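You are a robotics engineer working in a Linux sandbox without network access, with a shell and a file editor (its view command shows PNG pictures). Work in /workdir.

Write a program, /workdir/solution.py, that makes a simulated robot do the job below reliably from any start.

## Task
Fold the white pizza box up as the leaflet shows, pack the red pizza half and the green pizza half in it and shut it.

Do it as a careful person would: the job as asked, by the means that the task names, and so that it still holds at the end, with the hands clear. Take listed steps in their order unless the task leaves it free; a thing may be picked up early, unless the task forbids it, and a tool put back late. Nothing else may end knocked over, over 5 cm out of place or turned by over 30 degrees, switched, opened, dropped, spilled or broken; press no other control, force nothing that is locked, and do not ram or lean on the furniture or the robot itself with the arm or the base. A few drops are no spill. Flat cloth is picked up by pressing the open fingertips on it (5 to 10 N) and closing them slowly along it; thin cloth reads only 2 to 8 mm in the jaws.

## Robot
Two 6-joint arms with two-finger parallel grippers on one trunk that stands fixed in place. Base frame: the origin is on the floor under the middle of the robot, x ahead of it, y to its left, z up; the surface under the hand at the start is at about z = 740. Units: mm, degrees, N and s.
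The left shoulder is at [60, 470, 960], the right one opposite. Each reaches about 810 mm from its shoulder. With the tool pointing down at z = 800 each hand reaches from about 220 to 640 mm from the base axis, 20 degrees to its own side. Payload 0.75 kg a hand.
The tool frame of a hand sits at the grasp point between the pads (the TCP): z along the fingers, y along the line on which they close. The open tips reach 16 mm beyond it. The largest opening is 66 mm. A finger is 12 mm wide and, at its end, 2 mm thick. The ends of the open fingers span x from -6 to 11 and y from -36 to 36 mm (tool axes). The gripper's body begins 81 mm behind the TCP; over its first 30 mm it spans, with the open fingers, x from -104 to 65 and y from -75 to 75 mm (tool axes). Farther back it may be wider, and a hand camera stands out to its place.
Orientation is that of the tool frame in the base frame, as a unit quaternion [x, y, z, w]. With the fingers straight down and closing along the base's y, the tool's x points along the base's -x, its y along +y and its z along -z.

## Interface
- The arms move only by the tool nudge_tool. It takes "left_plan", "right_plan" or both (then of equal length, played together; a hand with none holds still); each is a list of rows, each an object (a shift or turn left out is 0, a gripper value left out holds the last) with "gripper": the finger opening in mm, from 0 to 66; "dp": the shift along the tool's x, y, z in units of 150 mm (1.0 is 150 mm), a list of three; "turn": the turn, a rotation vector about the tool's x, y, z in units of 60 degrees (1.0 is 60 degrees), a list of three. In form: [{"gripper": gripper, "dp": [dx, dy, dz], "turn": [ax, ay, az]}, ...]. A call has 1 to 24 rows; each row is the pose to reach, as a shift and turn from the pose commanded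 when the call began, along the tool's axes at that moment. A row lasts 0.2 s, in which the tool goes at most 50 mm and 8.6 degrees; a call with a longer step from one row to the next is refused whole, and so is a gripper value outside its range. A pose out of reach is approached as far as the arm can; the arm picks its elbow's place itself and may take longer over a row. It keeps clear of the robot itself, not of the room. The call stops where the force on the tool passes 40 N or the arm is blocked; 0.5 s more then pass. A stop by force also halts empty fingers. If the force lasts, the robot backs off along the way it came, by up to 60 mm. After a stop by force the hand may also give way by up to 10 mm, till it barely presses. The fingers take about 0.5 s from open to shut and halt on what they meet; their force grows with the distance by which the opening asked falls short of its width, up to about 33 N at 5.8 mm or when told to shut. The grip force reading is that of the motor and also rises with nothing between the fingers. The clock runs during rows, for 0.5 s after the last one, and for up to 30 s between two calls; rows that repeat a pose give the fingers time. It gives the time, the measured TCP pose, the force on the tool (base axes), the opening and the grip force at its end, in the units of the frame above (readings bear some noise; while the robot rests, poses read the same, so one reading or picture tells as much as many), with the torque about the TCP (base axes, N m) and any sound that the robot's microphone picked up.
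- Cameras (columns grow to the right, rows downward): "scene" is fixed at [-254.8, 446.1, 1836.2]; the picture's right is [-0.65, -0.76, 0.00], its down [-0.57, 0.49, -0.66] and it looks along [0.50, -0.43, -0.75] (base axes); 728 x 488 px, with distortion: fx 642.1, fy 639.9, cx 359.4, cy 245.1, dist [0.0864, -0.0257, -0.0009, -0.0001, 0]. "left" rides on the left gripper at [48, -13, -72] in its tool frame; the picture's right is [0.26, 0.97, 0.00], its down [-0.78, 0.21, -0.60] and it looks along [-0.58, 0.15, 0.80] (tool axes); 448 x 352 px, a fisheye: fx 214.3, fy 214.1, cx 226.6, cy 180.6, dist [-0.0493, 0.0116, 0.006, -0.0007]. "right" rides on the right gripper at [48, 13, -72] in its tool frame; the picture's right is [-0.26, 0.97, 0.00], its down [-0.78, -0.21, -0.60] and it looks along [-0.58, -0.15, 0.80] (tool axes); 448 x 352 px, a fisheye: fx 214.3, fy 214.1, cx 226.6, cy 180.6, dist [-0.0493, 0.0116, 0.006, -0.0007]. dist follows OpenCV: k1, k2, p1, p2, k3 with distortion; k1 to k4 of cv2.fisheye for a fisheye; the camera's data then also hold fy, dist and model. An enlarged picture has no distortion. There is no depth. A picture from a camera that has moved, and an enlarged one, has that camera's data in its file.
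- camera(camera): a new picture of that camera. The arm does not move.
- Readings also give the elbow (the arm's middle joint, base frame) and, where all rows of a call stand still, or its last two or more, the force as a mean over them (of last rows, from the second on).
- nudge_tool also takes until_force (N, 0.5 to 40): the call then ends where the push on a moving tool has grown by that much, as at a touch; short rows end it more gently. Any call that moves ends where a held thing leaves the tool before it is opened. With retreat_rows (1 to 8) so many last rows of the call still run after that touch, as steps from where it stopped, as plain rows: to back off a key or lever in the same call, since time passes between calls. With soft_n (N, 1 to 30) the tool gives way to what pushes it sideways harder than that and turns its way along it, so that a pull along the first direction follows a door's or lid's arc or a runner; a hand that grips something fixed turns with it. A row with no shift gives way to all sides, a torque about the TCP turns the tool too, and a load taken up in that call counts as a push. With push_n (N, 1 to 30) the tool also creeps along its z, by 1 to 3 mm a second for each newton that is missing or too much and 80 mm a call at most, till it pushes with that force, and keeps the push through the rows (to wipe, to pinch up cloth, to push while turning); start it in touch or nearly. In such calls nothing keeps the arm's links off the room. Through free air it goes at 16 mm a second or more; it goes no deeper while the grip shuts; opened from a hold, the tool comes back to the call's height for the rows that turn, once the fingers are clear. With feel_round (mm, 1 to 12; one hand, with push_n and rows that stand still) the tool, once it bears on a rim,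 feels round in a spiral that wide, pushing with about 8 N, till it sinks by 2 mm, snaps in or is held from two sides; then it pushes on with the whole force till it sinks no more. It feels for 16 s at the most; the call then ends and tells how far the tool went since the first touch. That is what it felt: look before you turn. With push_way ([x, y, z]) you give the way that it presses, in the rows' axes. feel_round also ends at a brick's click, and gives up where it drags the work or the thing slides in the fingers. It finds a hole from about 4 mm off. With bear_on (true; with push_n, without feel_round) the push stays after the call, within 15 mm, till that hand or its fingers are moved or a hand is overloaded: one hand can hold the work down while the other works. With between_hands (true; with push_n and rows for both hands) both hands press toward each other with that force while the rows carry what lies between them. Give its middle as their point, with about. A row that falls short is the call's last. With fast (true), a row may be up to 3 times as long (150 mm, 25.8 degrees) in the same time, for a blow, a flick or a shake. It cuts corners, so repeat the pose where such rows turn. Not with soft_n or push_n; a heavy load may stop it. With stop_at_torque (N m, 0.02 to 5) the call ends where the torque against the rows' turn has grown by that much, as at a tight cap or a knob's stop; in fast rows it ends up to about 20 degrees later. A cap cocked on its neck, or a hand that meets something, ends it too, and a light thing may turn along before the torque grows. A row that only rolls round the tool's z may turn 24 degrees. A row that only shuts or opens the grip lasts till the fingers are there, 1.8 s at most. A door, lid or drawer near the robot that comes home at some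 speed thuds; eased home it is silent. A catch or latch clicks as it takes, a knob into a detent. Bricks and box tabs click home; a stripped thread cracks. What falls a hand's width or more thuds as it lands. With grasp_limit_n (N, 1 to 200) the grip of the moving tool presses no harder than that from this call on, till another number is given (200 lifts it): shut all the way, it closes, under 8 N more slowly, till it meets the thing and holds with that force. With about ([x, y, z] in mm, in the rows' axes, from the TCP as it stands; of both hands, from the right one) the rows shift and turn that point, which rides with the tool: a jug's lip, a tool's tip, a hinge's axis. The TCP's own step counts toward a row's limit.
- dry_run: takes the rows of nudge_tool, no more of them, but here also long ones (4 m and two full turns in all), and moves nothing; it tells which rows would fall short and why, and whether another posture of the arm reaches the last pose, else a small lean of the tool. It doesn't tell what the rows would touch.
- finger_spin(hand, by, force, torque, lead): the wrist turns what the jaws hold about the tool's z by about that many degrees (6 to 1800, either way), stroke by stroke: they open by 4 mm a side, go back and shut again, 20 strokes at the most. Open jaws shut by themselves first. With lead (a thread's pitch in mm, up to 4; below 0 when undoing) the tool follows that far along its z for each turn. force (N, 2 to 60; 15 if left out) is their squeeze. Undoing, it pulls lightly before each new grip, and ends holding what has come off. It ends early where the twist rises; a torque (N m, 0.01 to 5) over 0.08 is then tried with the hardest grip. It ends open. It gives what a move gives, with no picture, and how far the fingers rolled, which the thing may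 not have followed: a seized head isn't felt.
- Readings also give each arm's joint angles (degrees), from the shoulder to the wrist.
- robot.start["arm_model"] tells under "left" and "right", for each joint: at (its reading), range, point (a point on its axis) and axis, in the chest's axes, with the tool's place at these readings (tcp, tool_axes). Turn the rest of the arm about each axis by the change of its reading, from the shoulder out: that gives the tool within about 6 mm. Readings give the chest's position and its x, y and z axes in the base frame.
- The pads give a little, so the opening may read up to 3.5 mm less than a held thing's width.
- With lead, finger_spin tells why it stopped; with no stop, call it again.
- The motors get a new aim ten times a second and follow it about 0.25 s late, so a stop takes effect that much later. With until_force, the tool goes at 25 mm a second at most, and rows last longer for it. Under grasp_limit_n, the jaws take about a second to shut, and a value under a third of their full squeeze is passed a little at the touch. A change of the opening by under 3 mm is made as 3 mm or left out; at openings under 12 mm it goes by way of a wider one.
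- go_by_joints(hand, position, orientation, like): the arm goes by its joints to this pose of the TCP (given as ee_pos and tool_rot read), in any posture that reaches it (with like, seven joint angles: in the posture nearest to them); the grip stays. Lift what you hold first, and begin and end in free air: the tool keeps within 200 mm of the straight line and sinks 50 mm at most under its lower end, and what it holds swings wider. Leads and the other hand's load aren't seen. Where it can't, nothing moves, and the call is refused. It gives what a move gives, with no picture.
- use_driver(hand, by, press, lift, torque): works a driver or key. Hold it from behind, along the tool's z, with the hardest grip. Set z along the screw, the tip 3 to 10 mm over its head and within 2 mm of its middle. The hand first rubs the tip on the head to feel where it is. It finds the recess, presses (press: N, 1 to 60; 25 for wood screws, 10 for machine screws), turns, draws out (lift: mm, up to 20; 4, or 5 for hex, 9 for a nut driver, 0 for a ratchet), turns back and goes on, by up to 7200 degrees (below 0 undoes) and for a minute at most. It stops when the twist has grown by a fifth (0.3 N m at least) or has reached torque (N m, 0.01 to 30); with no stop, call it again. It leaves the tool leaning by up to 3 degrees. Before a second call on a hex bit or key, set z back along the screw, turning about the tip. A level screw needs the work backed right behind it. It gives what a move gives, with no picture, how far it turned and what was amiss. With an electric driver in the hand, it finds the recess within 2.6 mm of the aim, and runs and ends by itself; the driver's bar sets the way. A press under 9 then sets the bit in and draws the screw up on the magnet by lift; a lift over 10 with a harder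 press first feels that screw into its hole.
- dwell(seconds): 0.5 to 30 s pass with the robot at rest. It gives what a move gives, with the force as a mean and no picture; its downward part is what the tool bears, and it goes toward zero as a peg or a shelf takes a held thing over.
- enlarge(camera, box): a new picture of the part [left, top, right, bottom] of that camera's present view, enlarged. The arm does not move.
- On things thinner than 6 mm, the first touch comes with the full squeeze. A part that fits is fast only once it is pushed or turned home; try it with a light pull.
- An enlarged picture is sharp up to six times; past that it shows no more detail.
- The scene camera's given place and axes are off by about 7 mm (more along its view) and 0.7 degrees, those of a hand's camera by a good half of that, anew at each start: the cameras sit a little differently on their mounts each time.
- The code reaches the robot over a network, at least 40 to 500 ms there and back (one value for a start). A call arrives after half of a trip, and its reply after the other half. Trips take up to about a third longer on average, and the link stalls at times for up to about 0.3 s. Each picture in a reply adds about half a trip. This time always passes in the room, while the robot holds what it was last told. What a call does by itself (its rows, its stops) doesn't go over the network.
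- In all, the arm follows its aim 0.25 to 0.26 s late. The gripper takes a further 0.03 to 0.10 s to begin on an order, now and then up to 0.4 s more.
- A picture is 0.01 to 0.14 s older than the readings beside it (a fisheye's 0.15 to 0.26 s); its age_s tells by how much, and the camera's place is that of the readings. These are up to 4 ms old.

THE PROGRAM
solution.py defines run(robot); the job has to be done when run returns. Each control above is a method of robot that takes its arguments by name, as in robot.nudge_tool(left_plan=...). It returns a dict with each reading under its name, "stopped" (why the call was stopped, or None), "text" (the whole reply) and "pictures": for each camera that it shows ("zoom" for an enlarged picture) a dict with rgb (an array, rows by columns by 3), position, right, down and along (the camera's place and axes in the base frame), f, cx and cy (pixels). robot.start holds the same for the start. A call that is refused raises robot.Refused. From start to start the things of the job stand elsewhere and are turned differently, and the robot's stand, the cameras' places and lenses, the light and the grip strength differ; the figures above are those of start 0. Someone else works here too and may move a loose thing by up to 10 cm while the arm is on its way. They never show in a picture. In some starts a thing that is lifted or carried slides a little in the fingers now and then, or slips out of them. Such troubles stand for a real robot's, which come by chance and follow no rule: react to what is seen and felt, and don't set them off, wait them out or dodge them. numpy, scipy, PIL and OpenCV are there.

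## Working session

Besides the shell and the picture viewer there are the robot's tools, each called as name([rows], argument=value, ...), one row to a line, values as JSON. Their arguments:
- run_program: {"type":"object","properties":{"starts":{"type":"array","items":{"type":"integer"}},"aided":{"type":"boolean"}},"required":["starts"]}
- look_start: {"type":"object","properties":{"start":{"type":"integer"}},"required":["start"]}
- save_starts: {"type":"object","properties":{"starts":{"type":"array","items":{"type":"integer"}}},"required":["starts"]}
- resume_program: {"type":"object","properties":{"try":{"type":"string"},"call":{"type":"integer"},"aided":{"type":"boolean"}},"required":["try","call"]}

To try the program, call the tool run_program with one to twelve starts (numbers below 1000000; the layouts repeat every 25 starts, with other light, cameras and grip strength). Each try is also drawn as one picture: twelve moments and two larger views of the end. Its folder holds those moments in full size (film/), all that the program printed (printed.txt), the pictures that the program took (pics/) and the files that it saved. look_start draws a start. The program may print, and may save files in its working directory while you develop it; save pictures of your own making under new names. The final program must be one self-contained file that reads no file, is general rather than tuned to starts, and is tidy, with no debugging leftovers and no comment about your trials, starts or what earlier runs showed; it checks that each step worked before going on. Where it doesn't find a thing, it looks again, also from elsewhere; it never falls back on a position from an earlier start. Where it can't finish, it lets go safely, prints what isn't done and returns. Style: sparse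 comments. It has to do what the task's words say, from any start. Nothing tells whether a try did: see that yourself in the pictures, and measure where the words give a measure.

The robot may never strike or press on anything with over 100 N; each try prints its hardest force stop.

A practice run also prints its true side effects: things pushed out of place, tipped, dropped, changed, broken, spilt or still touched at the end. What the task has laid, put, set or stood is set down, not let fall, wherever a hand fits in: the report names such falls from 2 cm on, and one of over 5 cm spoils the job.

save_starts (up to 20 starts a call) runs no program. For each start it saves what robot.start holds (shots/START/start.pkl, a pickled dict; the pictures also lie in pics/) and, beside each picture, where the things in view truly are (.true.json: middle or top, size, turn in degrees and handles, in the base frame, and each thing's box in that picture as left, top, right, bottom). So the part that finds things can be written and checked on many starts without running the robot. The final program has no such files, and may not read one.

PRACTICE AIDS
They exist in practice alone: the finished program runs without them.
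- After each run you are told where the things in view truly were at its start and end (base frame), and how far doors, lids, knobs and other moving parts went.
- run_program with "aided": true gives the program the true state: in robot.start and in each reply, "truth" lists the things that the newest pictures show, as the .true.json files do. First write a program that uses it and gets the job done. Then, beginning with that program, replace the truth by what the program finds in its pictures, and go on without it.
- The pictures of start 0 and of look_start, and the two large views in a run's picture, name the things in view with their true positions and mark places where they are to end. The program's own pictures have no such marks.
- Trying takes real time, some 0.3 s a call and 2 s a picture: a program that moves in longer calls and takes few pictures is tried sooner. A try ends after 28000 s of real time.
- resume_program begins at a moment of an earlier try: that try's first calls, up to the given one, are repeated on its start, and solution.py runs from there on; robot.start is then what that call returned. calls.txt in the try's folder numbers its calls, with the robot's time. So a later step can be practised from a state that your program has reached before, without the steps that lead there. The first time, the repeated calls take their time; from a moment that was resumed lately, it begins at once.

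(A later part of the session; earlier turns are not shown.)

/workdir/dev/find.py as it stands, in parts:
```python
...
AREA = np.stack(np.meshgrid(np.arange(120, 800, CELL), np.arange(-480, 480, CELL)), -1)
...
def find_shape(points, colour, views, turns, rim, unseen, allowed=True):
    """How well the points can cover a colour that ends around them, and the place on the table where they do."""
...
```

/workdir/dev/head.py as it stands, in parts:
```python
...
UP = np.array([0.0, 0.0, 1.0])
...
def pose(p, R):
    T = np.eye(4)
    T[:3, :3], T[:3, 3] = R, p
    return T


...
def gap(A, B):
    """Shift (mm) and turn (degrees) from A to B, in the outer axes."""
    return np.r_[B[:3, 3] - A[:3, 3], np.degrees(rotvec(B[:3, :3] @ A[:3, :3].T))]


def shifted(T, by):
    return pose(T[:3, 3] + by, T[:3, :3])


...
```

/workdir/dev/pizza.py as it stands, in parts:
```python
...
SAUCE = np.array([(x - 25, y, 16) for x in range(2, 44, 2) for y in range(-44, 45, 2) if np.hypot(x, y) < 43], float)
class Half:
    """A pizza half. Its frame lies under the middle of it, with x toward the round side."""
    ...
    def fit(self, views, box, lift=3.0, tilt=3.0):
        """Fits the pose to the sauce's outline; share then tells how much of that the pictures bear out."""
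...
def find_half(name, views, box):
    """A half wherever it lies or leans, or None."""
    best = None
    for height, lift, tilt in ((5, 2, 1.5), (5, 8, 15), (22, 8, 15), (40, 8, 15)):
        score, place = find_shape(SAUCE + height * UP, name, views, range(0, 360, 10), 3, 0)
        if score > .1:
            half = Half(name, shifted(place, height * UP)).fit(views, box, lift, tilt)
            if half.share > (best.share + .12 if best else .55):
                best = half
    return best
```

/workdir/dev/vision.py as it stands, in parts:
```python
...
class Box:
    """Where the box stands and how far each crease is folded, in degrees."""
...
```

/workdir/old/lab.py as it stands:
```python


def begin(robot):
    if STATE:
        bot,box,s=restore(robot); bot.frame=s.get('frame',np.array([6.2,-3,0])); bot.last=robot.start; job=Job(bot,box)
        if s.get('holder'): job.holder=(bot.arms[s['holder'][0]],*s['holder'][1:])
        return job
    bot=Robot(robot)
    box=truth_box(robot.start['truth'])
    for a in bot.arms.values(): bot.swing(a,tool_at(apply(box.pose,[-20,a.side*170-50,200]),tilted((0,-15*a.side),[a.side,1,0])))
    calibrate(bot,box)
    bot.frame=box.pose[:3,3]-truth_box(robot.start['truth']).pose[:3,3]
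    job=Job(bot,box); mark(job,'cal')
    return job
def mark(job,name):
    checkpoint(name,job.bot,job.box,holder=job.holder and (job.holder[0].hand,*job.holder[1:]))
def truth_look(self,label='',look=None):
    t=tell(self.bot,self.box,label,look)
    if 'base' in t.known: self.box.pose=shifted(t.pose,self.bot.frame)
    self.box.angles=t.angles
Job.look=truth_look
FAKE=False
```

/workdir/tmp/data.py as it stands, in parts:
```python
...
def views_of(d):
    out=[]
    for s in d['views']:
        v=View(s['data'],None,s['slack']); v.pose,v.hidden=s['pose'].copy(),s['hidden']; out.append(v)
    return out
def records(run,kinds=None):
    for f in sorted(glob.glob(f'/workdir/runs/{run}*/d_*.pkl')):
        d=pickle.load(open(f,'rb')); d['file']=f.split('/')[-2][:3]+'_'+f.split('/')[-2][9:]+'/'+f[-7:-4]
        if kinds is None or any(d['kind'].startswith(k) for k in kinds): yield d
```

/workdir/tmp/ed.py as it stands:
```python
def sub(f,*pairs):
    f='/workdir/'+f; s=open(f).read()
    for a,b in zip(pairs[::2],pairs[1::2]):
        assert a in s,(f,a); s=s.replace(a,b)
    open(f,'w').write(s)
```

```bash
cd /workdir && cat dev/hands.py dev/head.py dev/model.py
```

```text
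# ---------------------------------------------------------------- handling card
STAND = np.array([(182, y, 835) for y in range(-400, 401, 10)])     # the front edge of the robot's stand


def clearance(arm, T, points):
    """How near the hand's body comes to any of the points."""
    local = apply(inv(T), points)
    return min(np.linalg.norm(np.maximum(0, np.maximum(part.min(0) - local, local - part.max(0))), axis=1).min()
               for part in hand_parts(0, arm.side)[2:])


def facing(box, lean, x):
    """Tool axes with the fingers leaning by these angles toward the box's X and Y, and the tool's x along about x."""
    z = unit([np.tan(np.radians(lean[0])), np.tan(np.radians(lean[1])), -1])
    return box.pose[:3, :3] @ frame(z, np.cross(z, [*x, 0]))


def tip_at(point, R, finger=0.0):
    """The tool's pose with the lowest corner of the shut tips, or of one finger's inner face, at a point."""
    corners = block((-1.4, 8.2), [finger] if finger else (-2, 2), [16.5]) @ R.T
    weights = np.exp(-corners[:, 2] * 2)
    low = weights @ corners / weights.sum()
    return pose(point - [low[0], low[1], corners[:, 2].min()], R)


class Crease:
    """A place on a crease: where its panel's outer face lies at each angle."""

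    def __init__(self, box, name, along=0.0):
        parent, (x, y), (u, v), _ = PANELS[name]
        T, self.name = box.panels()[parent], name
        self.origin = apply(T, [x if u else along, y if v else along, 0])
        self.flat, self.inside = T[:3, :3] @ [u, v, 0], T[:3, 2]

    def out(self, angle):
        return cosd(angle) * self.flat + sind(angle) * self.inside

    def at(self, angle, radius, off=0.0):
        return self.origin + radius * self.out(angle) - (CARD / 2 + off) * self.out(angle + 90)

    def outer(self, R, width):
        """Where along the tool's y the finger is that stands farther out on the flat panel."""
        return np.sign(R[:, 1] @ self.flat) * width / 2


class Hands(Eyes):
    """The ways in which the two hands work on card."""

    holder = None

    def pin(self, worker, start, width, spot, lean, force=20.0, height=CARD):
        """Pins the box down with one hand's shut fingertips and brings the other hand to its start."""
        holder = self.bot.other(worker)
        T = tip_at(self.at(*spot, height), facing(self.box, lean, (0, -holder.side)))
        self.hover({holder: T, worker: start}, {holder: 0, worker: width})
        self.confirm(holder, worker)
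        self.bot.reach({holder: shifted(T, 10 * UP)})
        self.holder = holder, T, force
        self.bot.move({holder: [T, (T, -force * UP)]}, step=5)
        self.bot.reach({worker: start}, rest=1)
        self.confirm(worker)

    def release(self):
        arm, self.holder = self.holder[0], None
        worker = self.bot.other(arm)
        self.bot.move({arm: [arm.goal, shifted(arm.goal, 12 * UP)], worker: worker.goal}, step=8)

    def work(self, arm, path, **options):
        """A move of one hand while the other pins the box and takes up half of the push."""
        path = [p if isinstance(p, tuple) else (p, np.zeros(3)) for p in path]
        holder, T, force = self.holder
        self.bot.move({arm: path, holder: [(T, -.5 * push * [1, 1, 0] - force * UP) for _, push in path]}, **options)

    def scoop(self, arm, crease, length, R, upto=31):
        """Lifts a flat panel's edge by friction till its crease keeps a bend, or breaks the step off."""
        # The hand is twisted a little, so that the fingertip's lowest corner meets the edge first.
        way = np.sign(np.cross(UP, R[:, 2]) @ crease.flat) * UP
        if not any(self.lift_edge(arm, crease, length, rot(way * np.radians(twist)) @ R, upto) for twist in (3, 6, 1)):
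            raise Retry('the edge did not come up')

    def lift_edge(self, arm, crease, length, R, upto, push=16.0):
        out, finger, edge = crease.flat, crease.outer(R, arm.width), crease.at(0, length)

        def beside(x, z):
            return tip_at(edge + x * out + z * UP, R, finger)

        def where():
            return (apply(arm.true, TIP + [0, finger, 0]) - edge) @ np.c_[out, UP]

        self.bot.reach({arm: beside(4, 12)}, within=2)
        self.work(arm, [beside(4, 0), (beside(4, 0), -7 * UP), (beside(-2, 0), -7 * out - 9 * UP)]
                  + [(beside(-1, 0), -push * out - down * UP) for down in (9, 8, 7, 6, 5, 4)], step=5)
        before, risen = np.minimum(where(), (0, 1.5)), 0
        path = [(beside(-1, 0), -push * out - down * UP) for down in (3, 2, 1)]
        for angle in range(4, 65, 4):
            path.append((beside(length * (cosd(angle) - 1) - 1, length * sind(angle)), -push * out + 2 * UP))
            if angle < 24 or angle % 8:
                continue
            self.work(arm, path, step=2)
            path, (x, z) = [], where()
            if before[0] - x - length + np.sqrt(max(length ** 2 - z ** 2, 0)) > 7:
                break
            risen = np.degrees(np.arcsin(min(1, (z - before[1]) / length)))
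            if risen > upto:
                break
        self.work(arm, [beside(0, z), beside(10, z)])
        return risen > upto - 7

    def turn_up(self, arm, crease, length, R, start, upto, width):
        """Gets behind a panel's raised edge, turns it over its crease and holds it there till the fold has set."""
        out = crease.flat

        def behind(angle, opening):
            depth = np.interp(angle, (35, 65), (min(10, length * sind(start)), 10))
            point = crease.at(angle, length) - depth * crease.out(max(angle, 80))
            push = 4 * crease.out(angle + 90) - max(0, 16 - angle / 4.5) * crease.out(angle)
            return tip_at(point, R, crease.outer(R, opening)), push

        outside, touch = (tip_at(crease.at(0, r), R, crease.outer(R, 66)) for r in (length + 5, length * cosd(start)))
        self.bot.reach({arm: shifted(outside, 8 * UP)}, within=2)
        if start < 45:
            self.work(arm, [outside, (outside, -5 * UP), (touch, -8 * out - 5 * UP), (touch, -14 * out - 3 * UP)], step=5)
        self.work(arm, [behind(a, 66) for a in np.linspace(min(start + 5, 60), 70, 9)], step=4)
        # The opening narrows about the standing tool, so that the working finger never backs off.
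        self.work(arm, [(arm.goal, arm.push)], grip={arm: width}, rest=2)
        reached = np.degrees(np.arctan2(length * sind(70) - 10, length * cosd(70) - 33 + width / 2))
        extra = np.zeros(3)
        for leg in np.split(np.linspace(reached + 8, upto, 9), 3):
            extra += np.clip(.5 * gap(arm.true, arm.goal)[:3] @ out, -2, 3) * out
            self.work(arm, [(T, push + extra) for T, push in (behind(a, width) for a in leg)], step=6)
        T, push = arm.goal, arm.push
        for extra in range(2, 21, 2):
            if gap(arm.true, T)[:3] @ crease.out(upto + 90) < 1 or arm.force[2] > 26:
                break
            self.work(arm, [(T, push + extra * crease.out(upto + 90))], rest=6)
        self.bot.call('dwell', seconds=5)
        away = shifted(T, (upto < 120) * 25 * out)
        self.work(arm, [away, shifted(away, 10 * UP), shifted(away, 50 * UP)])

    def fold_panel(self, arm, name, along, length, R, upto, width, spot, lean, force):
        """Folds a panel up off the table while the other hand pins its neighbour at a spot."""
        crease, start = Crease(self.box, name, along), self.box.angles[name]
        self.pin(arm, tip_at(crease.at(0, length + 5) + 15 * UP, R, crease.outer(R, 66)), 66, spot, lean, force)
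        if start < 10:
            self.scoop(arm, crease, length, R)
            start = 14
        self.turn_up(arm, Crease(self.box, name, along + 10 * arm.side * (name != 'flap')), length, R, start, upto, width)

    def drag(self, target):
        """Drags the flat blank by the friction of both hands' fingertips."""
        paths = {}
        for arm, y in ((self.left, 90), (self.right, -190)):
            nearest = min(apply(T, [0, y, 0])[0] for T in (self.box.pose, target))
            points = [apply(blend(self.box.pose, target, t), (np.clip(305 - nearest, 0, 60), y, CARD)) for t in np.linspace(0, 1, 5)]
            for lean in (20, 12, 4, 30):
                poses = [tip_at(point, tilted((5, -lean * arm.side), (arm.side, 0, 0))) for point in points]
                if arm.follows(poses, 22):
                    break
            push = 4 * unit(points[-1] - points[0]) - 10 * UP
            paths[arm] = [poses[0], (poses[0], -10 * UP)] + [(T, push) for T in poses]
        self.hover({arm: path[0] for arm, path in paths.items()}, dict.fromkeys(paths, 0))
        self.confirm(self.left, self.right)
        self.bot.reach({arm: shifted(path[0], 10 * UP) for arm, path in paths.items()})
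        self.bot.move(paths, step=8, rest=1)
        for _ in range(3):
            lags = {arm: (apply(arm.goal, TIP) - arm.tip) * [1, 1, 0] for arm in paths}
            if max(map(np.linalg.norm, lags.values())) < 2:
                break
            self.bot.move({arm: (arm.goal, arm.push + np.clip(.6 * lag, -3, 3)) for arm, lag in lags.items()}, rest=1)
        self.bot.move({arm: [(arm.goal, -10 * UP), arm.goal, shifted(arm.goal, 15 * UP)] for arm in paths}, step=8)

    def holds(self):
        """Hands and their poses for taking the box by a standing wall, the best first."""
        if self.locked:
            yield self.left, tool_at(self.at(0, 65.5, 22), facing(self.box, (5, -2), (-1, 0)))
        for lean, (name, sign), arm in product((15, 0, 30, 42), (('sideL', 1), ('sideR', -1)), (self.left, self.right)):
            angle = self.box.angles[name]
            if angle > 60:
                R = facing(self.box, (sign * (angle - 90), -arm.side * lean), (0, arm.side))
                yield arm, tool_at(Crease(self.box, name).at(angle, 28, -1.5), R)

    def carry(self, target):
        """Takes the box by a standing wall and slides it to a new place, or half the way there."""
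        obstacles = np.vstack([self.box.points(), STAND])
        for share, (arm, T) in product((1, .5), self.holds()):
            end = blend(self.box.pose, target, share) @ inv(self.box.pose) @ T
            if clearance(arm, T, obstacles) > 8 and arm.follows([shifted(T, 45 * UP), T, end]):
                break
        else:
            raise Failed('the box is out of reach')
        self.hover({arm: T}, {arm: 30})
        self.bot.reach({arm: shifted(T, 45 * UP)}, rest=1)
        self.confirm(arm)
        self.bot.reach({arm: T})
        self.bot.move({arm: T}, {arm: 0}, rest=4)
        try:
            self.bot.reach({arm: end}, step=10)
        finally:
            self.bot.move({arm: arm.goal}, {arm: 30}, rest=3)
"""Folds the pizza box as its leaflet shows, packs both pizza halves in it and shuts it."""
import re
from collections import Counter
from contextlib import suppress
from copy import copy
from functools import partial
from itertools import product

import cv2
import numpy as np
from scipy.ndimage import map_coordinates
from scipy.optimize import least_squares
from scipy.spatial.transform import Rotation

HANDS = ('left', 'right')
TABLE = 740.0
UP = np.array([0.0, 0.0, 1.0])


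class Retry(Exception):
    """A step has to be broken off and begun anew after another look."""


class Moved(Retry):
    """The work is no longer where it was seen."""


class Failed(Exception):
    """The job can't be finished."""


# ---------------------------------------------------------------- geometry
def unit(v):
    v = np.asarray(v, float)
    return v / np.linalg.norm(v, axis=-1, keepdims=True)


def rot(v):
    angle = np.sqrt(v[0] ** 2 + v[1] ** 2 + v[2] ** 2)
    if angle < 1e-12:
        return np.eye(3)
    x, y, z = v[0] / angle, v[1] / angle, v[2] / angle
    K = np.array([[0, -z, y], [z, 0, -x], [-y, x, 0]])
    return np.eye(3) + np.sin(angle) * K + (1 - np.cos(angle)) * K @ K


def rotvec(R):
    return Rotation.from_matrix(R).as_rotvec()


def pose(p, R):
    T = np.eye(4)
    T[:3, :3], T[:3, 3] = R, p
    return T


def inv(T):
    return pose(-T[:3, :3].T @ T[:3, 3], T[:3, :3].T)


def apply(T, points):
    return np.asarray(points, float) @ T[:3, :3].T + T[:3, 3]


def small(x):
    """The pose of a shift in mm and a rotation vector in degrees."""
    return pose(x[:3], rot(np.radians(x[3:6])))


def gap(A, B):
    """Shift (mm) and turn (degrees) from A to B, in the outer axes."""
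    return np.r_[B[:3, 3] - A[:3, 3], np.degrees(rotvec(B[:3, :3] @ A[:3, :3].T))]


def shifted(T, by):
    return pose(T[:3, 3] + by, T[:3, :3])


def blend(A, B, t):
    return pose(A[:3, 3] + (B[:3, 3] - A[:3, 3]) * t, A[:3, :3] @ rot(rotvec(A[:3, :3].T @ B[:3, :3]) * t))


def planar(x, y, yaw):
    return pose([x, y, TABLE], rot(UP * np.radians(yaw)))


def heading(T):
    return np.degrees(np.arctan2(T[1, 0], T[0, 0]))


def frame(z, y):
    z = unit(z)
    y = unit(np.asarray(y, float) - z * np.dot(y, z))
    return np.column_stack([np.cross(y, z), y, z])


def sind(a):
    return np.sin(np.radians(a))


def cosd(a):
    return np.cos(np.radians(a))


# ---------------------------------------------------------------- the box
# Box frame: origin on the table under the middle of the base, +Y to the front wall, +X to the left side.
CARD = 3.0


def mirrored(points):
    return [(-x, y) for x, y in points[::-1]]


def whole(half):
    return half + mirrored(half)


def blank_panels():
    """Name -> (parent, point on the crease, way from the crease into the panel, outline when flat)."""
    panels = {
        'base': (None, (0, 0), (0, 0), whole([(76.5, -69), (76.5, 69)])),
        'front': ('base', (0, 69), (0, 1), whole([(76.5, 69), (77.8, 75), (77.8, 114)])),
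        'top': ('front', (0, 114), (0, 1), whole([(73.5, 114), (73.5, 121)])),
        'inner': ('top', (0, 121), (0, 1), whole([(73.5, 121), (70.6, 164.3), (59, 164.3), (57, 167.3),
                                                  (26, 167.3), (24, 164.3)])),
        'back': ('base', (0, -69), (0, -1), whole([(76.5, -114), (76.5, -69)])),
        'lid': ('back', (0, -114), (0, -1), whole([(72.5, -242), (72.5, -114)])),
        'flap': ('lid', (0, -242), (0, -1), whole([(55.7, -278.7), (67, -242)])),
    }
    pairs = {
        'side': ('base', (76.5, 0), (1, 0), [(76.5, -66), (121.2, -66), (121.2, 66), (76.5, 66)]),
        'fear': ('side', (0, 66), (0, 1), [(79.6, 66), (119.5, 66), (119.5, 105), (109.5, 125), (79.6, 125)]),
        'bear': ('side', (0, -66), (0, -1), [(79.6, -117.6), (109.5, -117.6), (119.5, -98), (119.5, -66), (79.6, -66)]),
        'wing': ('lid', (72.2, 0), (1, 0), [(72.2, -235.3), (108.9, -221), (108.9, -160.6), (101.5, -146.5),
                                            (93.5, -134.5), (86.5, -126.5), (79, -122), (72.2, -120.8)]),
    }
    for name, (parent, (x, y), (u, v), outline) in pairs.items():
        paired = parent == 'side'
        panels[name + 'L'] = (parent + 'L' * paired, (x, y), (u, v), outline)
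        panels[name + 'R'] = (parent + 'R' * paired, (-x, y), (-u, v), mirrored(outline))
    return panels


PANELS = blank_panels()
NAMES = list(PANELS)
HINGES = NAMES[1:]
SLOTS = [[(x, 61), (x, 65.6), (x + 36, 65.6), (x + 36, 61)] for x in (-59.5, 23.5)]


def panel_poses(angles):
    """Each panel's map from the flat blank's middle plane to the box frame."""
    poses = {'base': pose([0, 0, CARD / 2], np.eye(3))}
    for name in HINGES:
        parent, (x, y), (u, v), _ = PANELS[name]
        R = rot(np.array([v, -u, 0.0]) * np.radians(angles.get(name, 0.0)))
        poses[name] = poses[parent] @ pose(np.array([x, y, 0.0]) - R @ [x, y, 0.0], R)
    return poses


def within(outline, xy):
    inside = np.zeros(len(xy), bool)
    for (x0, y0), (x1, y1) in zip(outline, outline[1:] + outline[:1]):
        if y0 != y1:
            inside ^= ((y0 > xy[:, 1]) != (y1 > xy[:, 1])) & (xy[:, 0] < x0 + (xy[:, 1] - y0) * (x1 - x0) / (y1 - y0))
    return inside


def edge_samples(spacing=4.0):
    """Points along all outlines: panel, place, outward normal and whether the edge is a crease."""
    rows = []
    for k, name in enumerate(NAMES):
        for outline in [PANELS[name][3]] + (SLOTS if name == 'base' else []):
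            for a, b in zip(outline, outline[1:] + outline[:1]):
                a, b = np.array(a, float), np.array(b, float)
                n = int(round(np.linalg.norm(b - a) / spacing))
                out = unit([b[1] - a[1], a[0] - b[0]])
                rows += [(k, *(a + (b - a) * (i + .5) / n), *out) for i in range(n)]
    rows = np.array(rows)
    beyond = rows[:, 1:3] + .8 * rows[:, 3:5]
    crease = np.any([within(PANELS[n][3], beyond) & (rows[:, 0] != k) for k, n in enumerate(NAMES)], axis=0)
    flat = np.zeros((len(rows), 1))
    return rows[:, 0].astype(int), np.hstack([rows[:, 1:3], flat]), np.hstack([rows[:, 3:5], flat]), crease


EDGE_PANEL, EDGE_AT, EDGE_OUT, EDGE_CREASE = edge_samples()
FLAT = np.stack(np.meshgrid(np.arange(-120, 121, 4.0), np.arange(-278, 168, 4.0), [0]), -1).reshape(-1, 3)
FACES = {name: FLAT[within(PANELS[name][3], FLAT[:, :2])] for name in NAMES}
OUTLINES = [np.vstack([np.linspace([*a, 0], [*b, 0], 8, endpoint=False) for a, b in zip(o, o[1:] + o[:1])])
            for *_, o in PANELS.values()]
```

```bash
cd /workdir && cat dev/lab.py tmp/data.py tmp/t_half.py tmp/show2.py mk
```

```text
TRACE=(); PEEK=None; STOP=None; QUIET=True
import traceback,time
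LOG=[]; JOB=[]; TRUTH={}; SHOTS=[]
def true_box(job):
    if not TRUTH: return None
    job.tbox=truth_box(list(TRUTH.values()),job.tbox)
    return Box(job.gauge@job.tbox.pose,job.tbox.angles)
def true_halves(job):
    return {n:job.gauge@pose(np.array(x['centre'])-8*UP,rot(UP*np.radians(x['yaw']))) for n in ('red','green') if (x:=TRUTH.get(n+' pizza half'))}
_hand_view=hand_view
def hand_view(bot,arm,*a,**k):
    v=_hand_view(bot,arm,*a,**k); SHOTS.append(dict(data=dict(v.data),pose=v.pose.copy(),hidden=v.hidden,slack=v.slack,q=arm.q,hand=arm.hand,true=arm.true)); return v
def state(job):
    return dict(box=(job.box.pose.copy(),dict(job.box.angles)),halves={n:h.pose for n,h in job.halves.items()},board=job.board,edge=job.edge,locked=job.locked,tries=dict(job.tries),heard=job.bot.heard)
def record(job,kind,before,**more):
    t=true_box(job); job.count+=1
    pickle.dump(dict(kind=kind,views=SHOTS[:],before=before,after=state(job),truth=t and (t.pose,t.angles),halves=true_halves(job),clock=job.bot.clock,**more),open('d_%03d.pkl'%job.count,'wb'))
    SHOTS.clear(); return t
def save(job,name):
    pickle.dump(dict(clock=job.bot.clock,calls=job.bot.calls,arms={h:a.__dict__ for h,a in job.bot.arms.items()},gauge=job.gauge,tbox=(job.tbox.pose,job.tbox.angles),count=job.count,**state(job)),open(f'ck_{name}.pkl','wb'))
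def where():
    return '<'.join(f'{f.name}:{f.lineno}' for f in traceback.extract_stack()[::-1] if f.filename=='solution.py' and f.name not in('where','call','reach','work','move','play','step','do','run','<genexpr>'))[:50]
_play=Robot.play
def play(self,rows,grip,options):
    try: _play(self,rows,grip,options)
    finally: note(self,rows)
def note(self,rows):
    if not LOG: return
    LOG[-1]['arms']={a.hand:dict(q=a.q,aimq=a.solve(a.aim,a.q)[0],sag=a.sag(a.q)-a.bias,bias=a.bias,tip=a.tip,goal=apply(a.goal,TIP),push=a.push,force=a.force,width=a.width,true=a.true) for a in rows}
    LOG[-1]['box']=JOB[0].box.pose; LOG[-1]['frame']=JOB[0].gauge[:3,3]
Robot.play=play
def dump(): pickle.dump(LOG,open('log.pkl','wb'))
_call=Robot.call
def call(self,name,**k):
    self.calls=getattr(self,'calls',0)+1; job=JOB[0]
    r=_call(self,name,**k); self.clock=r.get('clock',getattr(self,'clock',0))
    if r.get('stopped'): print('   stop',self.calls,where(),r['stopped'][11:66])
    LOG.append(dict(n=self.calls,name=name,now=job.now,where=where(),text=r['text'],rows=max([len(v) for n,v in k.items() if n[-4:]=='plan'] or [0])))
    if r.get('truth'):
        for x in r['truth']: TRUTH[x['name']]=x
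        t=truth_box(r['truth'],job.tbox); LOG[-1]['truth']=(job.gauge@t.pose,{k:t.angles[k] for k in t.known if k!='base'}); LOG[-1]['halves']=true_halves(job)
    if r.get('heard') and (job.now not in('front','top') or 'click' not in str(r['heard'])): print('   heard:',r['heard'],where())
    if job.now in TRACE and name=='nudge_tool':
        if PEEK:
            self.calls+=1; self.last=_call(self,'camera',camera=PEEK)
            print('     ',*[f"{x['name'][:3]} {apply(inv(job.box.pose)@job.gauge,np.array(x['centre']))} {x['yaw']:.0f} t{x['tilt']:.0f}" for x in self.last['truth'] if 'half' in x['name'] and 'goal' not in x['name']],end='')
        self.frame=job.gauge[:3,3]; h=self.heard; tell(self,job.box,'   +'); self.heard=h
    return r
Robot.call=call
def show(box,prev,name=''):
    return ' '.join(f'{n if n!=name else ""}={v:.0f}' for n,v in box.angles.items() if abs(v-prev[n])>(0 if n==name else 6))
def errors(job,t,name):
    if not t: return ''
    e=gap(t.pose,job.box.pose)[[0,1,5]]; out=[f'{e}'] if abs(e).max()>3 else []
    out+=[f'{n}:{t.angles[n]:.0f}>{v:.0f}' for n,v in job.box.angles.items() if abs(v-t.angles[n])>(3 if n==name else 7)]
    for n,T in true_halves(job).items():
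        if n in job.halves and not job.tries['lid'] and abs(e:=gap(T,job.halves[n].pose)).max()>5: out.append(f'{n}{e.round()}')
    return ' !'+' '.join(out) if out else ''
_read=read_box; SHARES=[]
def read_box(*a):
    r=_read(*a); SHARES.append(r.share); return r
_step=Job.step
def step(job,name,action,expected,worked):
    job.now=name; before=state(job); SHARES.clear()
    try: _step(job,name,action,expected,worked)
    finally:
        t=record(job,name,before,expected=(expected.pose,expected.angles),worked=worked); moved=gap(expected.pose,job.box.pose)[[0,1,5]]
        print(job.count,name,show(job.box,before['box'][1],name),*([moved.round()] if abs(moved).max()>(8 if name=='place' else 4) else []),*[f's{s:.2f}' for s in SHARES if s<.6],
              *([gap(job.box.pose,h.pose)[[0,1,5]].round() for h in job.halves.values() if h.pose[0,3]<450 or not h.packed(job.box) and h.name==name] if name in('red','green','aside') else []),
              *(['c%d'%job.bot.heard.count('click')] if name in('front','top') else []),errors(job,t,name),end='; ',flush=True)
        save(job,job.count); dump()
    if name==STOP: raise SystemExit
Job.step=step
def recorded(f,kind):
    def wrapped(job,*a,**k):
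        before=state(job); held=SHOTS[:]; SHOTS.clear()
        try: return f(job,*a,**k)
        finally: record(job,kind+' '+job.now,before); SHOTS[:]=held
    return wrapped
Job.confirm=recorded(Job.confirm,'confirm'); Job.sight=recorded(Job.sight,'sight')
_calibrate=calibrate
def calibrate(bot,box):
    job=JOB[0]; first=box.pose.copy(); record(job,'survey',state(job)); ok=_calibrate(bot,box); record(job,'cal',state(job))
    if TRUTH: job.gauge=box.pose@inv(job.tbox.pose); print('first',gap(job.tbox.pose,first)[[0,1,5]].round(),'gauge',gap(job.tbox.pose,box.pose)[[0,1,5]].round(),end=' ')
    if not ok: print('CAL BAD')
    return ok
_survey=Job.survey
def survey(job):
    JOB[:]=[job]; job.count=0; job.now=''; job.tbox=Box(np.eye(4)); job.gauge=np.eye(4)
    if STATE:
        bot=job.bot; st=bot.robot.start; S=[pickle.loads(base64.b64decode(s)) for s in STATE]
        s=min(S,key=lambda s:abs(s['clock']-st['clock'])); print('resume',s['count'],s['clock'],st['clock'])
        for h,a in bot.arms.items(): a.__dict__=s['arms'][h]
        bot.calls,bot.clock,bot.heard,bot.astray=s['calls'],s['clock'],s['heard'],False
        job.box,job.tbox,job.gauge,job.count,job.board,job.locked=Box(*s['box']),Box(*s['tbox']),s['gauge'],s['count'],s['board'],s['locked']
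        job.edge=s.get('edge',0); job.halves={n:Half(n,T) for n,T in s['halves'].items()}; job.tries=Counter(s['tries'])
        return
    _survey(job); record(job,'start',state(job)); save(job,job.count); H=true_halves(job); e=''
    if len(H)==2: r,g=(T[:3,3] for T in H.values()); d=unit(r-g); e='(%.0f)'%((r[0]+g[0])/2-58*abs(d[1])-90*abs(d[0]))
    print('box %.0f %.0f %.0f near %.0f edge %.0f board %.0f'%(*job.box.pose[:2,3],heading(job.box.pose),job.near_room(),job.edge,job.board),e)
Job.survey=survey
_arm=Arm.__init__
def arm_init(self,hand,start):
    if not STATE: _arm(self,hand,start)
Arm.__init__=arm_init
_run=run
def run(robot):
    try: _run(robot)
    except SystemExit: pass
    finally: dump()
"""Offline access to recorded looks."""
import sys,pickle,glob,time,types
g={}; exec(compile(''.join(open(f'/workdir/dev/{n}.py').read() for n in 'head model arm vision find pizza cal eyes hands pack job dbg'.split()),'sol','exec'),g); globals().update({k:v for k,v in g.items() if k[:2]!='__'})
def views_of(d):
    out=[]
    for s in d['views']:
        v=View(s['data'],None,s['slack']); v.pose,v.hidden=s['pose'].copy(),s['hidden']; out.append(v)
    return out
def records(run,kinds=None):
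    for f in sorted(glob.glob(f'/workdir/runs/{run}*/d_*.pkl')):
        d=pickle.load(open(f,'rb')); d['file']=f.split('/')[-2][:3]+'_'+f.split('/')[-2][9:]+'/'+f[-7:-4]
        if kinds is None or any(d['kind'].startswith(k) for k in kinds): yield d
import sys; sys.path.insert(0,'/workdir/tmp')
from data import *
ims=[]
for run in sys.argv[1:]:
  for d in records(run,['red','green','aside','back','place']):
    if not d['after']['halves']: continue
    e=gap(d['halves']['green'],d['after']['halves']['green'])
    if abs(e[:2]).max()>50:
        print(d['file'],d['kind'],len(d['views']))
        row=[]
        for v in views_of(d)[-4:]:
            im=v.data['rgb'][...,::-1].copy()
            for T,c in ((d['halves']['green'],(255,0,0)),(d['after']['halves']['green'],(0,0,255))):
                for u in v.project(apply(T,SAUCE_EDGE[0][::3])): cv2.circle(im,tuple(int(x) for x in u),0,c)
            row.append(im)
        ims.append(np.hstack(row)); break
cv2.imwrite('/workdir/tmp/m.png',np.vstack(ims))
import sys; sys.path.insert(0,'/workdir/tmp')
from data import *
ims=[]
for a in sys.argv[1:]:
    run,n=a.split('/')
    for d in records(run):
        if int(d['file'][-3:])==int(n):
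            for v in views_of(d):
                im=overlay(v,Box(*d['before']['box']),None,2); cv2.putText(im,a+d['kind'],(5,15),0,.6,(0,255,255),1); ims.append(im)
while len(ims)%2: ims.append(ims[0]*0)
cv2.imwrite('/workdir/tmp/m.png',np.vstack([np.hstack(ims[i:i+2]) for i in range(0,len(ims),2)]))
#!/usr/bin/env python3
"""mk [@run/ck] [final] [NAME=value ...]: builds solution.py (with the dev harness unless 'final')"""
import sys,base64,py_compile,glob,pickle
args=sys.argv[1:]; ck=[a[1:] for a in args if a[0]=='@']
parts='head model arm vision find pizza cal eyes hands pack job'.split()+([] if 'final' in args else ['dbg','lab'])
text=''.join(open(f'/workdir/dev/{n}.py').read() for n in parts)+''.join('\n'+a for a in args if '=' in a)
states=[]
for c in ck:
    run,name=c.split('/')
    f=glob.glob(f'/workdir/runs/{run}*/ck_{name}.pkl')[0]; raw=open(f,'rb').read()
    states.append(base64.b64encode(raw).decode())
    s=pickle.loads(raw); d=f.rsplit('/',1)[0]
    calls=[l.split() for l in open(d+'/calls.txt')]
    print(d.split('/')[-1],'call',s['calls'],'clock',s['clock'],[c for c in calls if c and c[0]==str(s['calls'])])
if ck: text+=f"\nSTATE={states!r}\n"
open('/workdir/solution.py','w').write(text); py_compile.compile('/workdir/solution.py')
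```

```bash
cd /workdir && cat dev/vision.py && cat > tmp/t_half2.py <<'E'
import sys; sys.path.insert(0,'/workdir/tmp')
from data import *
for run in sys.argv[1:]:
  for d in records(run,['red','green','aside','back','place']):
    if not d['after']['halves']: continue
    e=gap(d['halves']['green'],d['after']['halves']['green'])
    if abs(e[:2]).max()>50:
        views=views_of(d)[-4:]; box=Box(*d['after']['box'])
        print(d['file'],d['kind'],len(d['views']))
        for lab,T in (('true',d['halves']['green']),('false',d['after']['halves']['green'])):
          for height, lift, tilt in ((5, 2, 1.5), (5, 8, 15), (22, 8, 15), (40, 8, 15)):
            score, place = find_shape(SAUCE + height * UP, 'green', views, range(0, 360, 10), 3, 0, np.linalg.norm(AREA-T[:2,3],axis=2)<90)
            half = Half('green', shifted(place, height * UP)).fit(views, box, lift, tilt)
            print('   ',lab,height,tilt,'score %.2f share %.2f'%(score,half.share),half.pose[:3,3].round())
        break
E
OMP_NUM_THREADS=1 python3 tmp/t_half2.py 081_start315 081_start316
```

```text
# ---------------------------------------------------------------- pictures
def sample(image, uv):
    return map_coordinates(image, [uv[..., 1], uv[..., 0]], order=1, mode='nearest')


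def ramp(x, low, high):
    return np.clip((x - low) / (high - low), 0, 1)


class View:
    """A picture, its camera's pose, and the pixels that the robot itself hides."""

    def __init__(self, picture, place=None, slack=(7.0, .7)):
        self.data, self.slack = picture, slack
        self.rgb = picture['rgb'].astype(np.float32)
        axes = np.array([picture['right'], picture['down'], picture['along']]).T
        self.given = pose(picture['position'], Rotation.from_matrix(axes).as_matrix())
        self.pose = self.given if place is None else place @ self.given
        self.pale = cv2.GaussianBlur(self.rgb.min(axis=2), (0, 0), .7) + 12
        self.height, self.width = self.pale.shape
        r, g, b = np.moveaxis(cv2.GaussianBlur(self.rgb, (0, 0), 1) + 1, -1, 0)
        self.colours = {'card': ramp(b / r, .58, .76) * ramp(r / g, .65, .8) * ramp(g, 30, 60),
                        'red': ramp(r / g, 1.85, 2.4) * ramp(r, 35, 55),
                        'green': ramp(g / r, .92, 1.15) * ramp(g / b, 1.25, 1.6) * ramp(g, 25, 45),
                        'wood': ramp(r / b, 1.4, 1.8) * ramp(r, 25, 45),
                        'board': ramp(b / r, 1.2, 1.7) * ramp(g / r, 1.2, 1.7) * ramp(b, 25, 45)}
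        self.hidden = np.zeros(self.pale.shape, np.uint8)
        if picture.get('model') == 'fisheye':
            rows, columns = np.indices(self.pale.shape)
            self.hidden[np.hypot(columns - picture['cx'], rows - picture['cy']) > 1.0 * picture['f']] = 1

    def project(self, points, at=None):
        data, at = self.data, self.pose if at is None else at
        x, y, z = np.moveaxis((points - at[:3, 3]) @ at[:3, :3], -1, 0)
        if data.get('model') == 'fisheye':
            r = np.hypot(x, y) + 1e-9
            angle = np.arctan2(r, z)
            scale = angle * np.polyval([*data['dist'][::-1], 1], np.minimum(angle, 1.3) ** 2) / r
            x, y = x * scale, y * scale
        else:
            x, y = x / np.maximum(z, 1), y / np.maximum(z, 1)
            if data.get('model') == 'radial':
                k1, k2, p1, p2, k3 = data['dist']
                r2 = np.minimum(x * x + y * y, 1.5)
                scale = 1 + r2 * (k1 + r2 * (k2 + r2 * k3))
                x, y = (x * scale + 2 * p1 * x * y + p2 * (r2 + 2 * x * x),
                        y * scale + 2 * p2 * x * y + p1 * (r2 + 2 * y * y))
        return np.stack([data['f'] * x + data['cx'], data.get('fy', data['f']) * y + data['cy']], -1)

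    def hide(self, hulls, margin=3):
        mask = np.zeros_like(self.hidden)
        for hull in hulls:
            points = np.vstack([t * hull[:, None] + (1 - t) * hull for t in (.25, .5)]).reshape(-1, 3)
            ahead = unit(points - self.pose[:3, 3]) @ self.pose[:3, 2] > .15
            if ahead.sum() > 2:
                cv2.fillConvexPoly(mask, cv2.convexHull(self.project(points[ahead]).round().astype(np.int32)), 1)
        self.hidden |= cv2.dilate(mask, np.ones((2 * margin + 1,) * 2, np.uint8))

    def shows(self, uv):
        u, v = np.moveaxis(uv.round().astype(int), -1, 0)
        inside = (u > 2) & (u < self.width - 3) & (v > 2) & (v < self.height - 3)
        return inside & (self.hidden[v.clip(0, self.height - 1), u.clip(0, self.width - 1)] == 0)

    def normals(self, points, along, out, at=None):
        """The pixels of edge points and the edges' outward normals in the picture."""
        uv = self.project(points, at)
        n = unit(self.project(points + .3 * along, at) - uv + 1e-9)[:, ::-1] * [1, -1]
        return uv, n * np.sign(((self.project(points + .3 * out, at) - uv) * n).sum(1))[:, None]


def find_edges(image, uv, n, reach, either=False):
    """How far out along each normal the picture falls from bright to dark, and how steeply."""
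    s = np.arange(-reach - 1, reach + 1.1, .5)
    profile = sample(image, uv[:, None] + s[:, None] * n[:, None])
    fall = (profile[:, :-2] - profile[:, 2:]) / np.maximum(profile[:, :-2], profile[:, 2:]) ** .5
    fall = fall / profile.max(1)[:, None] ** .5
    fall = np.where(np.reshape(either, (-1, 1)), abs(fall), fall)
    s = s[1:-1]
    k = np.argmax(np.minimum(fall, .25 + .3 * fall) * np.exp(-.7 * (s / reach) ** 2), 1).clip(1, len(s) - 2)
    a, b, c = (fall[np.arange(len(k)), k + i] for i in (-1, 0, 1))
    return s[k] + .5 * np.clip(.5 * (a - c) / np.minimum(a - 2 * b + c, -1e-6), -1, 1), b


def finger_edges(width):
    """Points on the fingers' outline as their own camera sees it, with tangents and outward ways."""
    lines = [((-1.4, 0, 16.5), (8.2, 0, 16.5), 8, (0, -1, 1)), ((-1.4, 0, 16.5), (-13.8, 3.4, -18.5), 14, (-1, -1, 0)),
             ((8.2, 2.8, 16.5), (14.3, 15.5, -13.5), 14, (1, 1, .3))]
    rows = np.array([(np.add(a, np.subtract(b, a) * t) + [0, width / 2, 0], unit(np.subtract(b, a)), out)
                     for a, b, count, out in lines for t in np.linspace(.12, .88, count)])
    return np.moveaxis(np.vstack([rows, rows * [1, -1, 1]]), 1, 0)


def fit_mount(view, arm):
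    """How the hand camera sits on its mount, from the fingers' outline: estimate and information matrix."""
    points, along, out = finger_edges(arm.width)
    mount = inv(arm.read) @ view.given
    dark = 1000 / (cv2.GaussianBlur(view.rgb.max(axis=2), (0, 0), .6) + 25)
    coarse = np.log(cv2.GaussianBlur(dark, (0, 0), 1.5))
    shifts = np.stack(np.meshgrid(*[np.arange(-24, 25, 2)] * 2), -1).reshape(-1, 1, 2)
    options = []
    for depth in range(-15, 16, 3):
        uv, n = view.normals(points, along, out, mount @ small([0, 0, depth, 0, 0, 0]))
        score = np.clip(sample(coarse, uv + shifts - 3 * n) - sample(coarse, uv + shifts + 3 * n), -.3, .4).sum(1)
        options.append((score.max(), [*(-.47 * shifts[score.argmax(), 0]), depth, 0, 0, 0]))
    x = np.array(max(options)[1], float)
    bright = -1000 / dark
    prior = np.diag(1 / MOUNT_SPREAD ** 2)
    for reach in (6, 4, 3, 2, 2):
        uv, n = view.normals(points, along, out, mount @ small(x))
        d, strength = find_edges(bright - bright.min() + 20, uv, n, reach)
        J = np.stack([((view.project(points, mount @ small(x + .01 * e)) - uv) * n).sum(1) / .01 for e in np.eye(6)], 1)
        w = (strength > .02) / (1 + (d / (.25 * reach)) ** 2)
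        information = J.T @ (J * w[:, None])
        x = x + np.linalg.solve(information + prior, J.T @ (w * d) - prior @ x)
    return x, information


MOUNT_SPREAD = np.array([3, 3, 6, .25, .25, .25])


class Box:
    """Where the box stands and how far each crease is folded, in degrees."""

    def __init__(self, place, angles=None):
        self.pose = place
        self.angles = dict.fromkeys(HINGES, 0.0) | (angles or {})

    def copy(self, **angles):
        return Box(self.pose.copy(), self.angles | angles)

    def panels(self):
        return {name: self.pose @ T for name, T in panel_poses(self.angles).items()}

    def points(self):
        return np.vstack([apply(T, FACES[name]) for name, T in self.panels().items()])

    def covers(self, eye, points, panels, own, nearer):
        """Whether the sight line to each point meets another panel, before the point or anywhere."""
        met = np.zeros(len(points), bool)
        for k, name in enumerate(NAMES):
            local = inv(panels[name])
            e, p = apply(local, eye), apply(local, points)
            face = np.sign(e[2]) * CARD / 2
            t = (e[2] - face) / np.where(abs(e[2] - p[:, 2]) < 1e-6, 1e-6, e[2] - p[:, 2])
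            test = np.flatnonzero((t > 0) & (own != k) & ~met & ((t < .995) | (not nearer)))
            met[test] = within(PANELS[name][3], (e + t[test, None] * (p[test] - e))[:, :2])
        return met

    def edges(self, view):
        """The edge points that a view should show: panel, place, pixel, normal toward the dark, and whether faint."""
        panels, eye = self.panels(), view.pose[:3, 3]
        T = np.array([panels[name] for name in NAMES])[EDGE_PANEL]
        middle = np.einsum('nij,nj->ni', T[:, :3, :3], EDGE_AT) + T[:, :3, 3]
        keep = view.shows(view.project(middle)) & ((middle - eye) @ view.pose[:3, 2] > 10)
        own, crease, T, middle = EDGE_PANEL[keep], EDGE_CREASE[keep], T[keep], middle[keep]
        out, sight = np.einsum('nij,nj->ni', T[:, :3, :3], EDGE_OUT[keep]), unit(eye - middle)
        along, facing = np.cross(T[:, :3, 2], out), (T[:, :3, 2] * sight).sum(1)
        face = T[:, :3, 2] * np.where(facing < 0, -1, 1)[:, None]
        aside = unit(np.cross(along, sight))
        aside *= np.sign((aside * out).sum(1) + 1e-9)[:, None]
        pixel = np.linalg.norm(middle - eye, axis=1)[:, None] / view.data['f']
        # A cut edge shows as a dark strip, which has a second border where card lies behind it.
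        strip = ~crease & (CARD * (out * sight).sum(1) > .7 * pixel[:, 0])
        near, far = middle + CARD / 2 * np.where(crease[:, None], aside, face), middle - CARD / 2 * face
        backed = self.covers(eye, np.where(strip[:, None], far, near) + aside * (.5 + pixel), panels, own, False)
        seen = ~self.covers(eye, near - aside * pixel, panels, own, True) & ~self.covers(eye, near + aside * .3, panels, own, True)
        first = seen & ~(backed & crease) & (abs(facing) > .12)
        second = seen & strip & backed & ~self.covers(eye, far + aside * (.5 + pixel), panels, own, True)
        points = np.vstack([near[first], far[second]])
        uv, n = view.normals(points, np.vstack([along[first], along[second]]), np.vstack([aside[first], -aside[second]]))
        return np.r_[own[first], own[second]], points, uv, n, np.r_[(backed & ~strip)[first], np.zeros(second.sum(), bool)]

    def mask(self, view):
        mask = np.zeros_like(view.hidden)
        for k, T in enumerate(self.panels().values()):
            outline = view.project(apply(T, OUTLINES[k]))
            cv2.fillPoly(mask, [(outline * 8).astype(np.int32)], 1, shift=3)
        return (mask > 0) & (view.hidden == 0)

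    def evidence(self, views):
        """How strongly the pictures' edges and colours speak for this shape and place."""
        total = 0.0
        for view in views:
            _, _, uv, n, faint = self.edges(view)
            d, strength = find_edges(view.pale, uv, n, 2, faint)
            hit = np.clip(strength / np.where(faint, .04, .08), 0, 1) * np.exp(-.15 * d ** 2)
            total += (np.where(faint, .4, 1) * (2 * hit - .9)).sum() + .03 * (view.colours['card'][self.mask(view)] - .6).sum()
        return total


def lineage(name):
    return [] if name == 'base' else [name] + lineage(PANELS[name][0])


MOVES = np.array([[hinge in lineage(name) for hinge in HINGES] for name in NAMES])


def fit_box(box, views, spread, reaches=(8, 6, 4, 3, 2, 2)):
    """Fits the box and the cameras to the pictures' edges.

    spread says how unsure the box is: 'shift', 'turn', 'lift', 'tilt' and the creases by name.
    Gives each view's share of matching edge points and the information matrix of all unknowns.
    """
    loose = [spread.get(k, .01) for k in ('shift', 'shift', 'lift', 'tilt', 'tilt', 'turn', *HINGES)]
    size = len(loose)
    prior = np.diag(1 / np.r_[loose, np.repeat([view.slack for view in views], 3)] ** 2)
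    x = np.zeros(len(prior))
    for reach in reaches:
        panels = box.panels()
        creases = [(panels[h][:3, :3] @ [PANELS[h][2][1], -PANELS[h][2][0], 0], apply(panels[h], [*PANELS[h][1], 0]))
                   for h in HINGES]
        rows, found, weights, marks = [], [], [], []
        for k, view in enumerate(views):
            own, points, uv, n, faint = box.edges(view)
            zoom = max(1.0, view.data['f'] / np.linalg.norm(box.pose[:3, 3] - view.pose[:3, 3]) / 1.3)
            d, strength = find_edges(view.pale, uv, n, round(reach * zoom), faint)
            G = np.stack([((view.project(points + .1 * e) - uv) * n).sum(1) / .1 for e in np.eye(3)], 1)
            J = np.zeros((len(d), len(x)))
            J[:, :3], J[:, 3:6] = G, np.radians(np.cross(points - box.pose[:3, 3], G))
            for j, (axis, origin) in enumerate(creases):
                J[:, 6 + j] = MOVES[own, j] * np.radians(np.cross(points - origin, G) @ axis)
            J[:, size + 6 * k:size + 6 * k + 6] = -np.hstack([G, np.radians(np.cross(points - view.pose[:3, 3], G))])
            good = (strength * zoom ** .5 > np.where(faint, .03, .06)) & view.shows(uv + d[:, None] * n)
            rows.append(J / zoom), found.append(d / zoom), weights.append(good * np.where(faint, .3, 1.0))
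            marks.append(np.c_[own, faint, np.linalg.norm(points - view.pose[:3, 3], axis=1)])
        J, d, weight, step = np.vstack(rows), np.concatenate(found), np.concatenate(weights), np.zeros(len(x))
        for _ in range(4):
            w = weight / (1 + ((d - J @ step) / (.22 * reach)) ** 2)
            information = J.T @ (J * w[:, None])
            step = np.linalg.solve(information + prior, J.T @ (w * d) - prior @ x)
        x += step
        box.pose = pose(box.pose[:3, 3] + step[:3], rot(np.radians(step[3:6])) @ box.pose[:3, :3])
        for name, change in zip(HINGES, step[6:size]):
            box.angles[name] += change
        for view, change in zip(views, step[size:].reshape(-1, 6)):
            view.pose = pose(view.pose[:3, 3] + change[:3], rot(np.radians(change[3:])) @ view.pose[:3, :3])
    return Fit(np.vstack(marks), (weight > 0) & (abs(d - J @ step) < 1.0), information)


class Fit:
    def __init__(self, marks, matches, information):
        self.panel, self.clear, self.weight = marks[:, 0], marks[:, 1] == 0, (100 / marks[:, 2]) ** 2
        self.matches, self.information = matches, information

    def share(self, *names):
        """The share of these panels' clear edge points that the pictures bear out, near ones counting more, and their number."""
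        chosen = self.clear & np.isin(self.panel, [NAMES.index(name) for name in names or NAMES])
        return self.weight[chosen & self.matches].sum() / (self.weight[chosen].sum() + 1e-9), chosen.sum()


def contrast(box, view, poses):
    """How well the box's edges fall on the picture's, with the camera at each of these poses."""
    _, points, _, n, faint = box.edges(view)
    coarse = np.log(cv2.GaussianBlur(view.pale, (0, 0), 1.7))
    uv, n = np.array([view.project(points[~faint], at) for at in poses]), n[~faint]
    return (np.clip(sample(coarse, uv - 2.5 * n) - sample(coarse, uv + 2.5 * n), -.1, .4) * view.shows(uv)).sum(1)


def aim_camera(box, view, span):
    """Turns the camera of a view, by up to span degrees, till the box's edges fall on the picture's."""
    grid = np.arange(-span, span + .1)
    poses = [view.pose @ small([0, 0, 0, a, b, c]) for a in grid for b in grid for c in grid[1::3]]
    view.pose = poses[contrast(box, view, poses).argmax()]
081_315/052 back 4
    true 5 1.5 score 0.60 share 0.99 [550.   6. 745.]
    true 5 15 score 0.60 share 0.99 [550.   6. 746.]
    true 22 15 score 0.42 share 0.99 [550.   6. 746.]
    true 40 15 score 0.30 share 0.99 [550.   6. 746.]
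    false 5 1.5 score 0.59 share 0.42 [ 410. -473.  746.]
    false 5 15 score 0.59 share 0.54 [ 409. -462.  751.]
    false 22 15 score 0.77 share 0.44 [ 409. -462.  763.]
    false 40 15 score 0.65 share 0.62 [ 380. -440.  763.]
081_316/060 red 4
    true 5 1.5 score 0.64 share 0.97 [558.  -6. 748.]
    true 5 15 score 0.64 share 0.97 [558.  -7. 749.]
    true 22 15 score 0.42 share 0.97 [558.  -7. 749.]
    true 40 15 score 0.31 share 0.97 [558.  -7. 749.]
    false 5 1.5 score 0.65 share 0.58 [ 425. -477.  745.]
    false 5 15 score 0.65 share 0.58 [ 431. -471.  747.]
    false 22 15 score 0.62 share 0.50 [ 434. -429.  763.]
    false 40 15 score 0.58 share 0.65 [ 440. -452.  786.]
```

```bash
cd /workdir && python3 - <<'E'
import sys; sys.path.insert(0,'tmp')
from ed import sub
sub('dev/pizza.py','''    """A half wherever it lies or leans, or None."""
    best = None
    for height, lift, tilt in ((5, 2, 1.5), (5, 8, 15), (22, 8, 15), (40, 8, 15)):
        score, place = find_shape(SAUCE + height * UP, name, views, range(0, 360, 10), 3, 0)
        if score > .1:
            half = Half(name, shifted(place, height * UP)).fit(views, box, lift, tilt)
            if half.share > (best.share + .12 if best else .55):
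                best = half
    return best
''','''    """A half wherever it lies or leans, or None. Other things may have its colour, so several patches are tried."""
    best, untried = None, True
    for _ in range(4):
        score, patch = find_shape(SAUCE + 5 * UP, name, views, range(0, 360, 30), 3, 0, untried)
        if score < .05 or best and best.share > .8:
            break
        near = np.linalg.norm(AREA - patch[:2, 3], axis=2) < 70
        untried, least = untried & ~near, .55 if np.linalg.norm(gap(box.pose, patch)[:2]) < 300 else .8
        for height, lift, tilt in ((5, 2, 1.5), (5, 8, 15), (22, 8, 15), (40, 8, 15)):
            place = find_shape(SAUCE + height * UP, name, views, range(0, 360, 10), 3, 0, near)[1]
            half = Half(name, shifted(place, height * UP)).fit(views, box, lift, tilt)
            if half.share > (best.share + .12 if best else least):
                best = half
    return best
''')
E
cat > tmp/t_half3.py <<'E'
import sys; sys.path.insert(0,'/workdir/tmp')
from data import *
for run in sys.argv[1:]:
  for d in records(run,['red','green','aside','back']):
    if not d['after']['halves'] or len(d['halves'])<2: continue
    box=Box(*d['after']['box']); V=views_of(d)
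    packed=all(Half(n,T).packed(box) for n,T in d['halves'].items())
    views=V[-2:] if packed else V[-4:]
    out=''
    for n,T in d['halves'].items():
        t=time.time(); h=find_half(n,views,box); t=time.time()-t
        if h is None: out+=f' {n} NONE'
        else:
            e=gap(T,h.pose)
            if abs(e[[0,1,5]]).max()>6 or h.share<.85: out+=f' {n} {h.share:.2f} {e.round()} at {T[:2,3].round()} {t:.1f}s'
    print(d['file'],d['kind'],len(V),out) if out else print('.',end='')
E
ls runs | tail -30 | tr '\n' ' '; (OMP_NUM_THREADS=1 python3 tmp/t_half3.py 081 > tmp/a.txt &) ; OMP_NUM_THREADS=1 python3 tmp/t_half3.py 075 07[6-9] 080 > tmp/b.txt; sleep 45; cat tmp/a.txt tmp/b.txt
```

```text
068_start201 068_start202 068_start204 068_start207 068_start208 068_start212 068_start219 069_start212 070_start212 071_start212 072_start212 073_start202 074_start208 075_start300 075_start304 075_start310 075_start312 075_start319 075_start323 076_start310 077_start319 078_start310 079_start310 080_start202 081_start314 081_start315 081_start316 081_start318 081_start320 081_start321 075_300/043 back 4  red 0.76 [-1.  1. -0. -0.  0. -1.] at [592. -39.] 0.6s
075_300/048 red 4  red 0.77 [-2.  0.  0. -0.  0. -2.] at [560. -40.] 0.6s
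...075_304/047 back 4  red 0.78 [-1.  2. -2. -0. -0. -1.] at [599.  40.] 0.6s
................075_319/052 back 4  red 0.67 [-7. -1.  6. -0. -0. -2.] at [547.  29.] 0.6s green 0.88 [-8.  2.  9. -0. -0. -0.] at [526. -58.] 0.6s
075_319/056 red 4  red 0.59 [-6. -1.  6. -0. -0. -0.] at [540.  32.] 0.6s green 0.79 [-8.  1.  7. -0. -0. -1.] at [525. -62.] 0.6s
075_319/058 red 4  red 0.61 [-6. -1.  6. -0. -0. -0.] at [540.  32.] 0.6s green 0.73 [-8.  1.  7. -0. -0. -2.] at [525. -62.] 0.6s
075_319/060 red 4  red 0.78 [-3. -2. -1. -0. -0.  1.] at [479.  28.] 0.6s green 0.82 [-8.  1.  7. -0. -0. -3.] at [525. -64.] 0.6s
075_319/063 red 4  red 0.68 [-2.  1.  2. -0. -0. -0.] at [340.   6.] 0.6s green 0.81 [-7.  1.  7. -0. -0. -2.] at [524. -65.] 0.6s
075_319/067 aside 4  red 0.70 [-2.  1.  2. -0. -0. -0.] at [369.   4.] 0.6s green 0.75 [-6.  0.  7. -0. -0.  1.] at [524. -65.] 0.6s
075_319/070 green 2  red 0.71 [-3.  1.  2. -0. -0. -0.] at [369.   4.] 0.5s
075_323/045 back 4  red 0.80 [-6.  3.  2. -0.  0.  1.] at [590.  55.] 0.6s
....075_323/060 green 2  green 0.83 [-3.  1.  0. -0.  0. -0.] at [298.   7.] 0.5s
```

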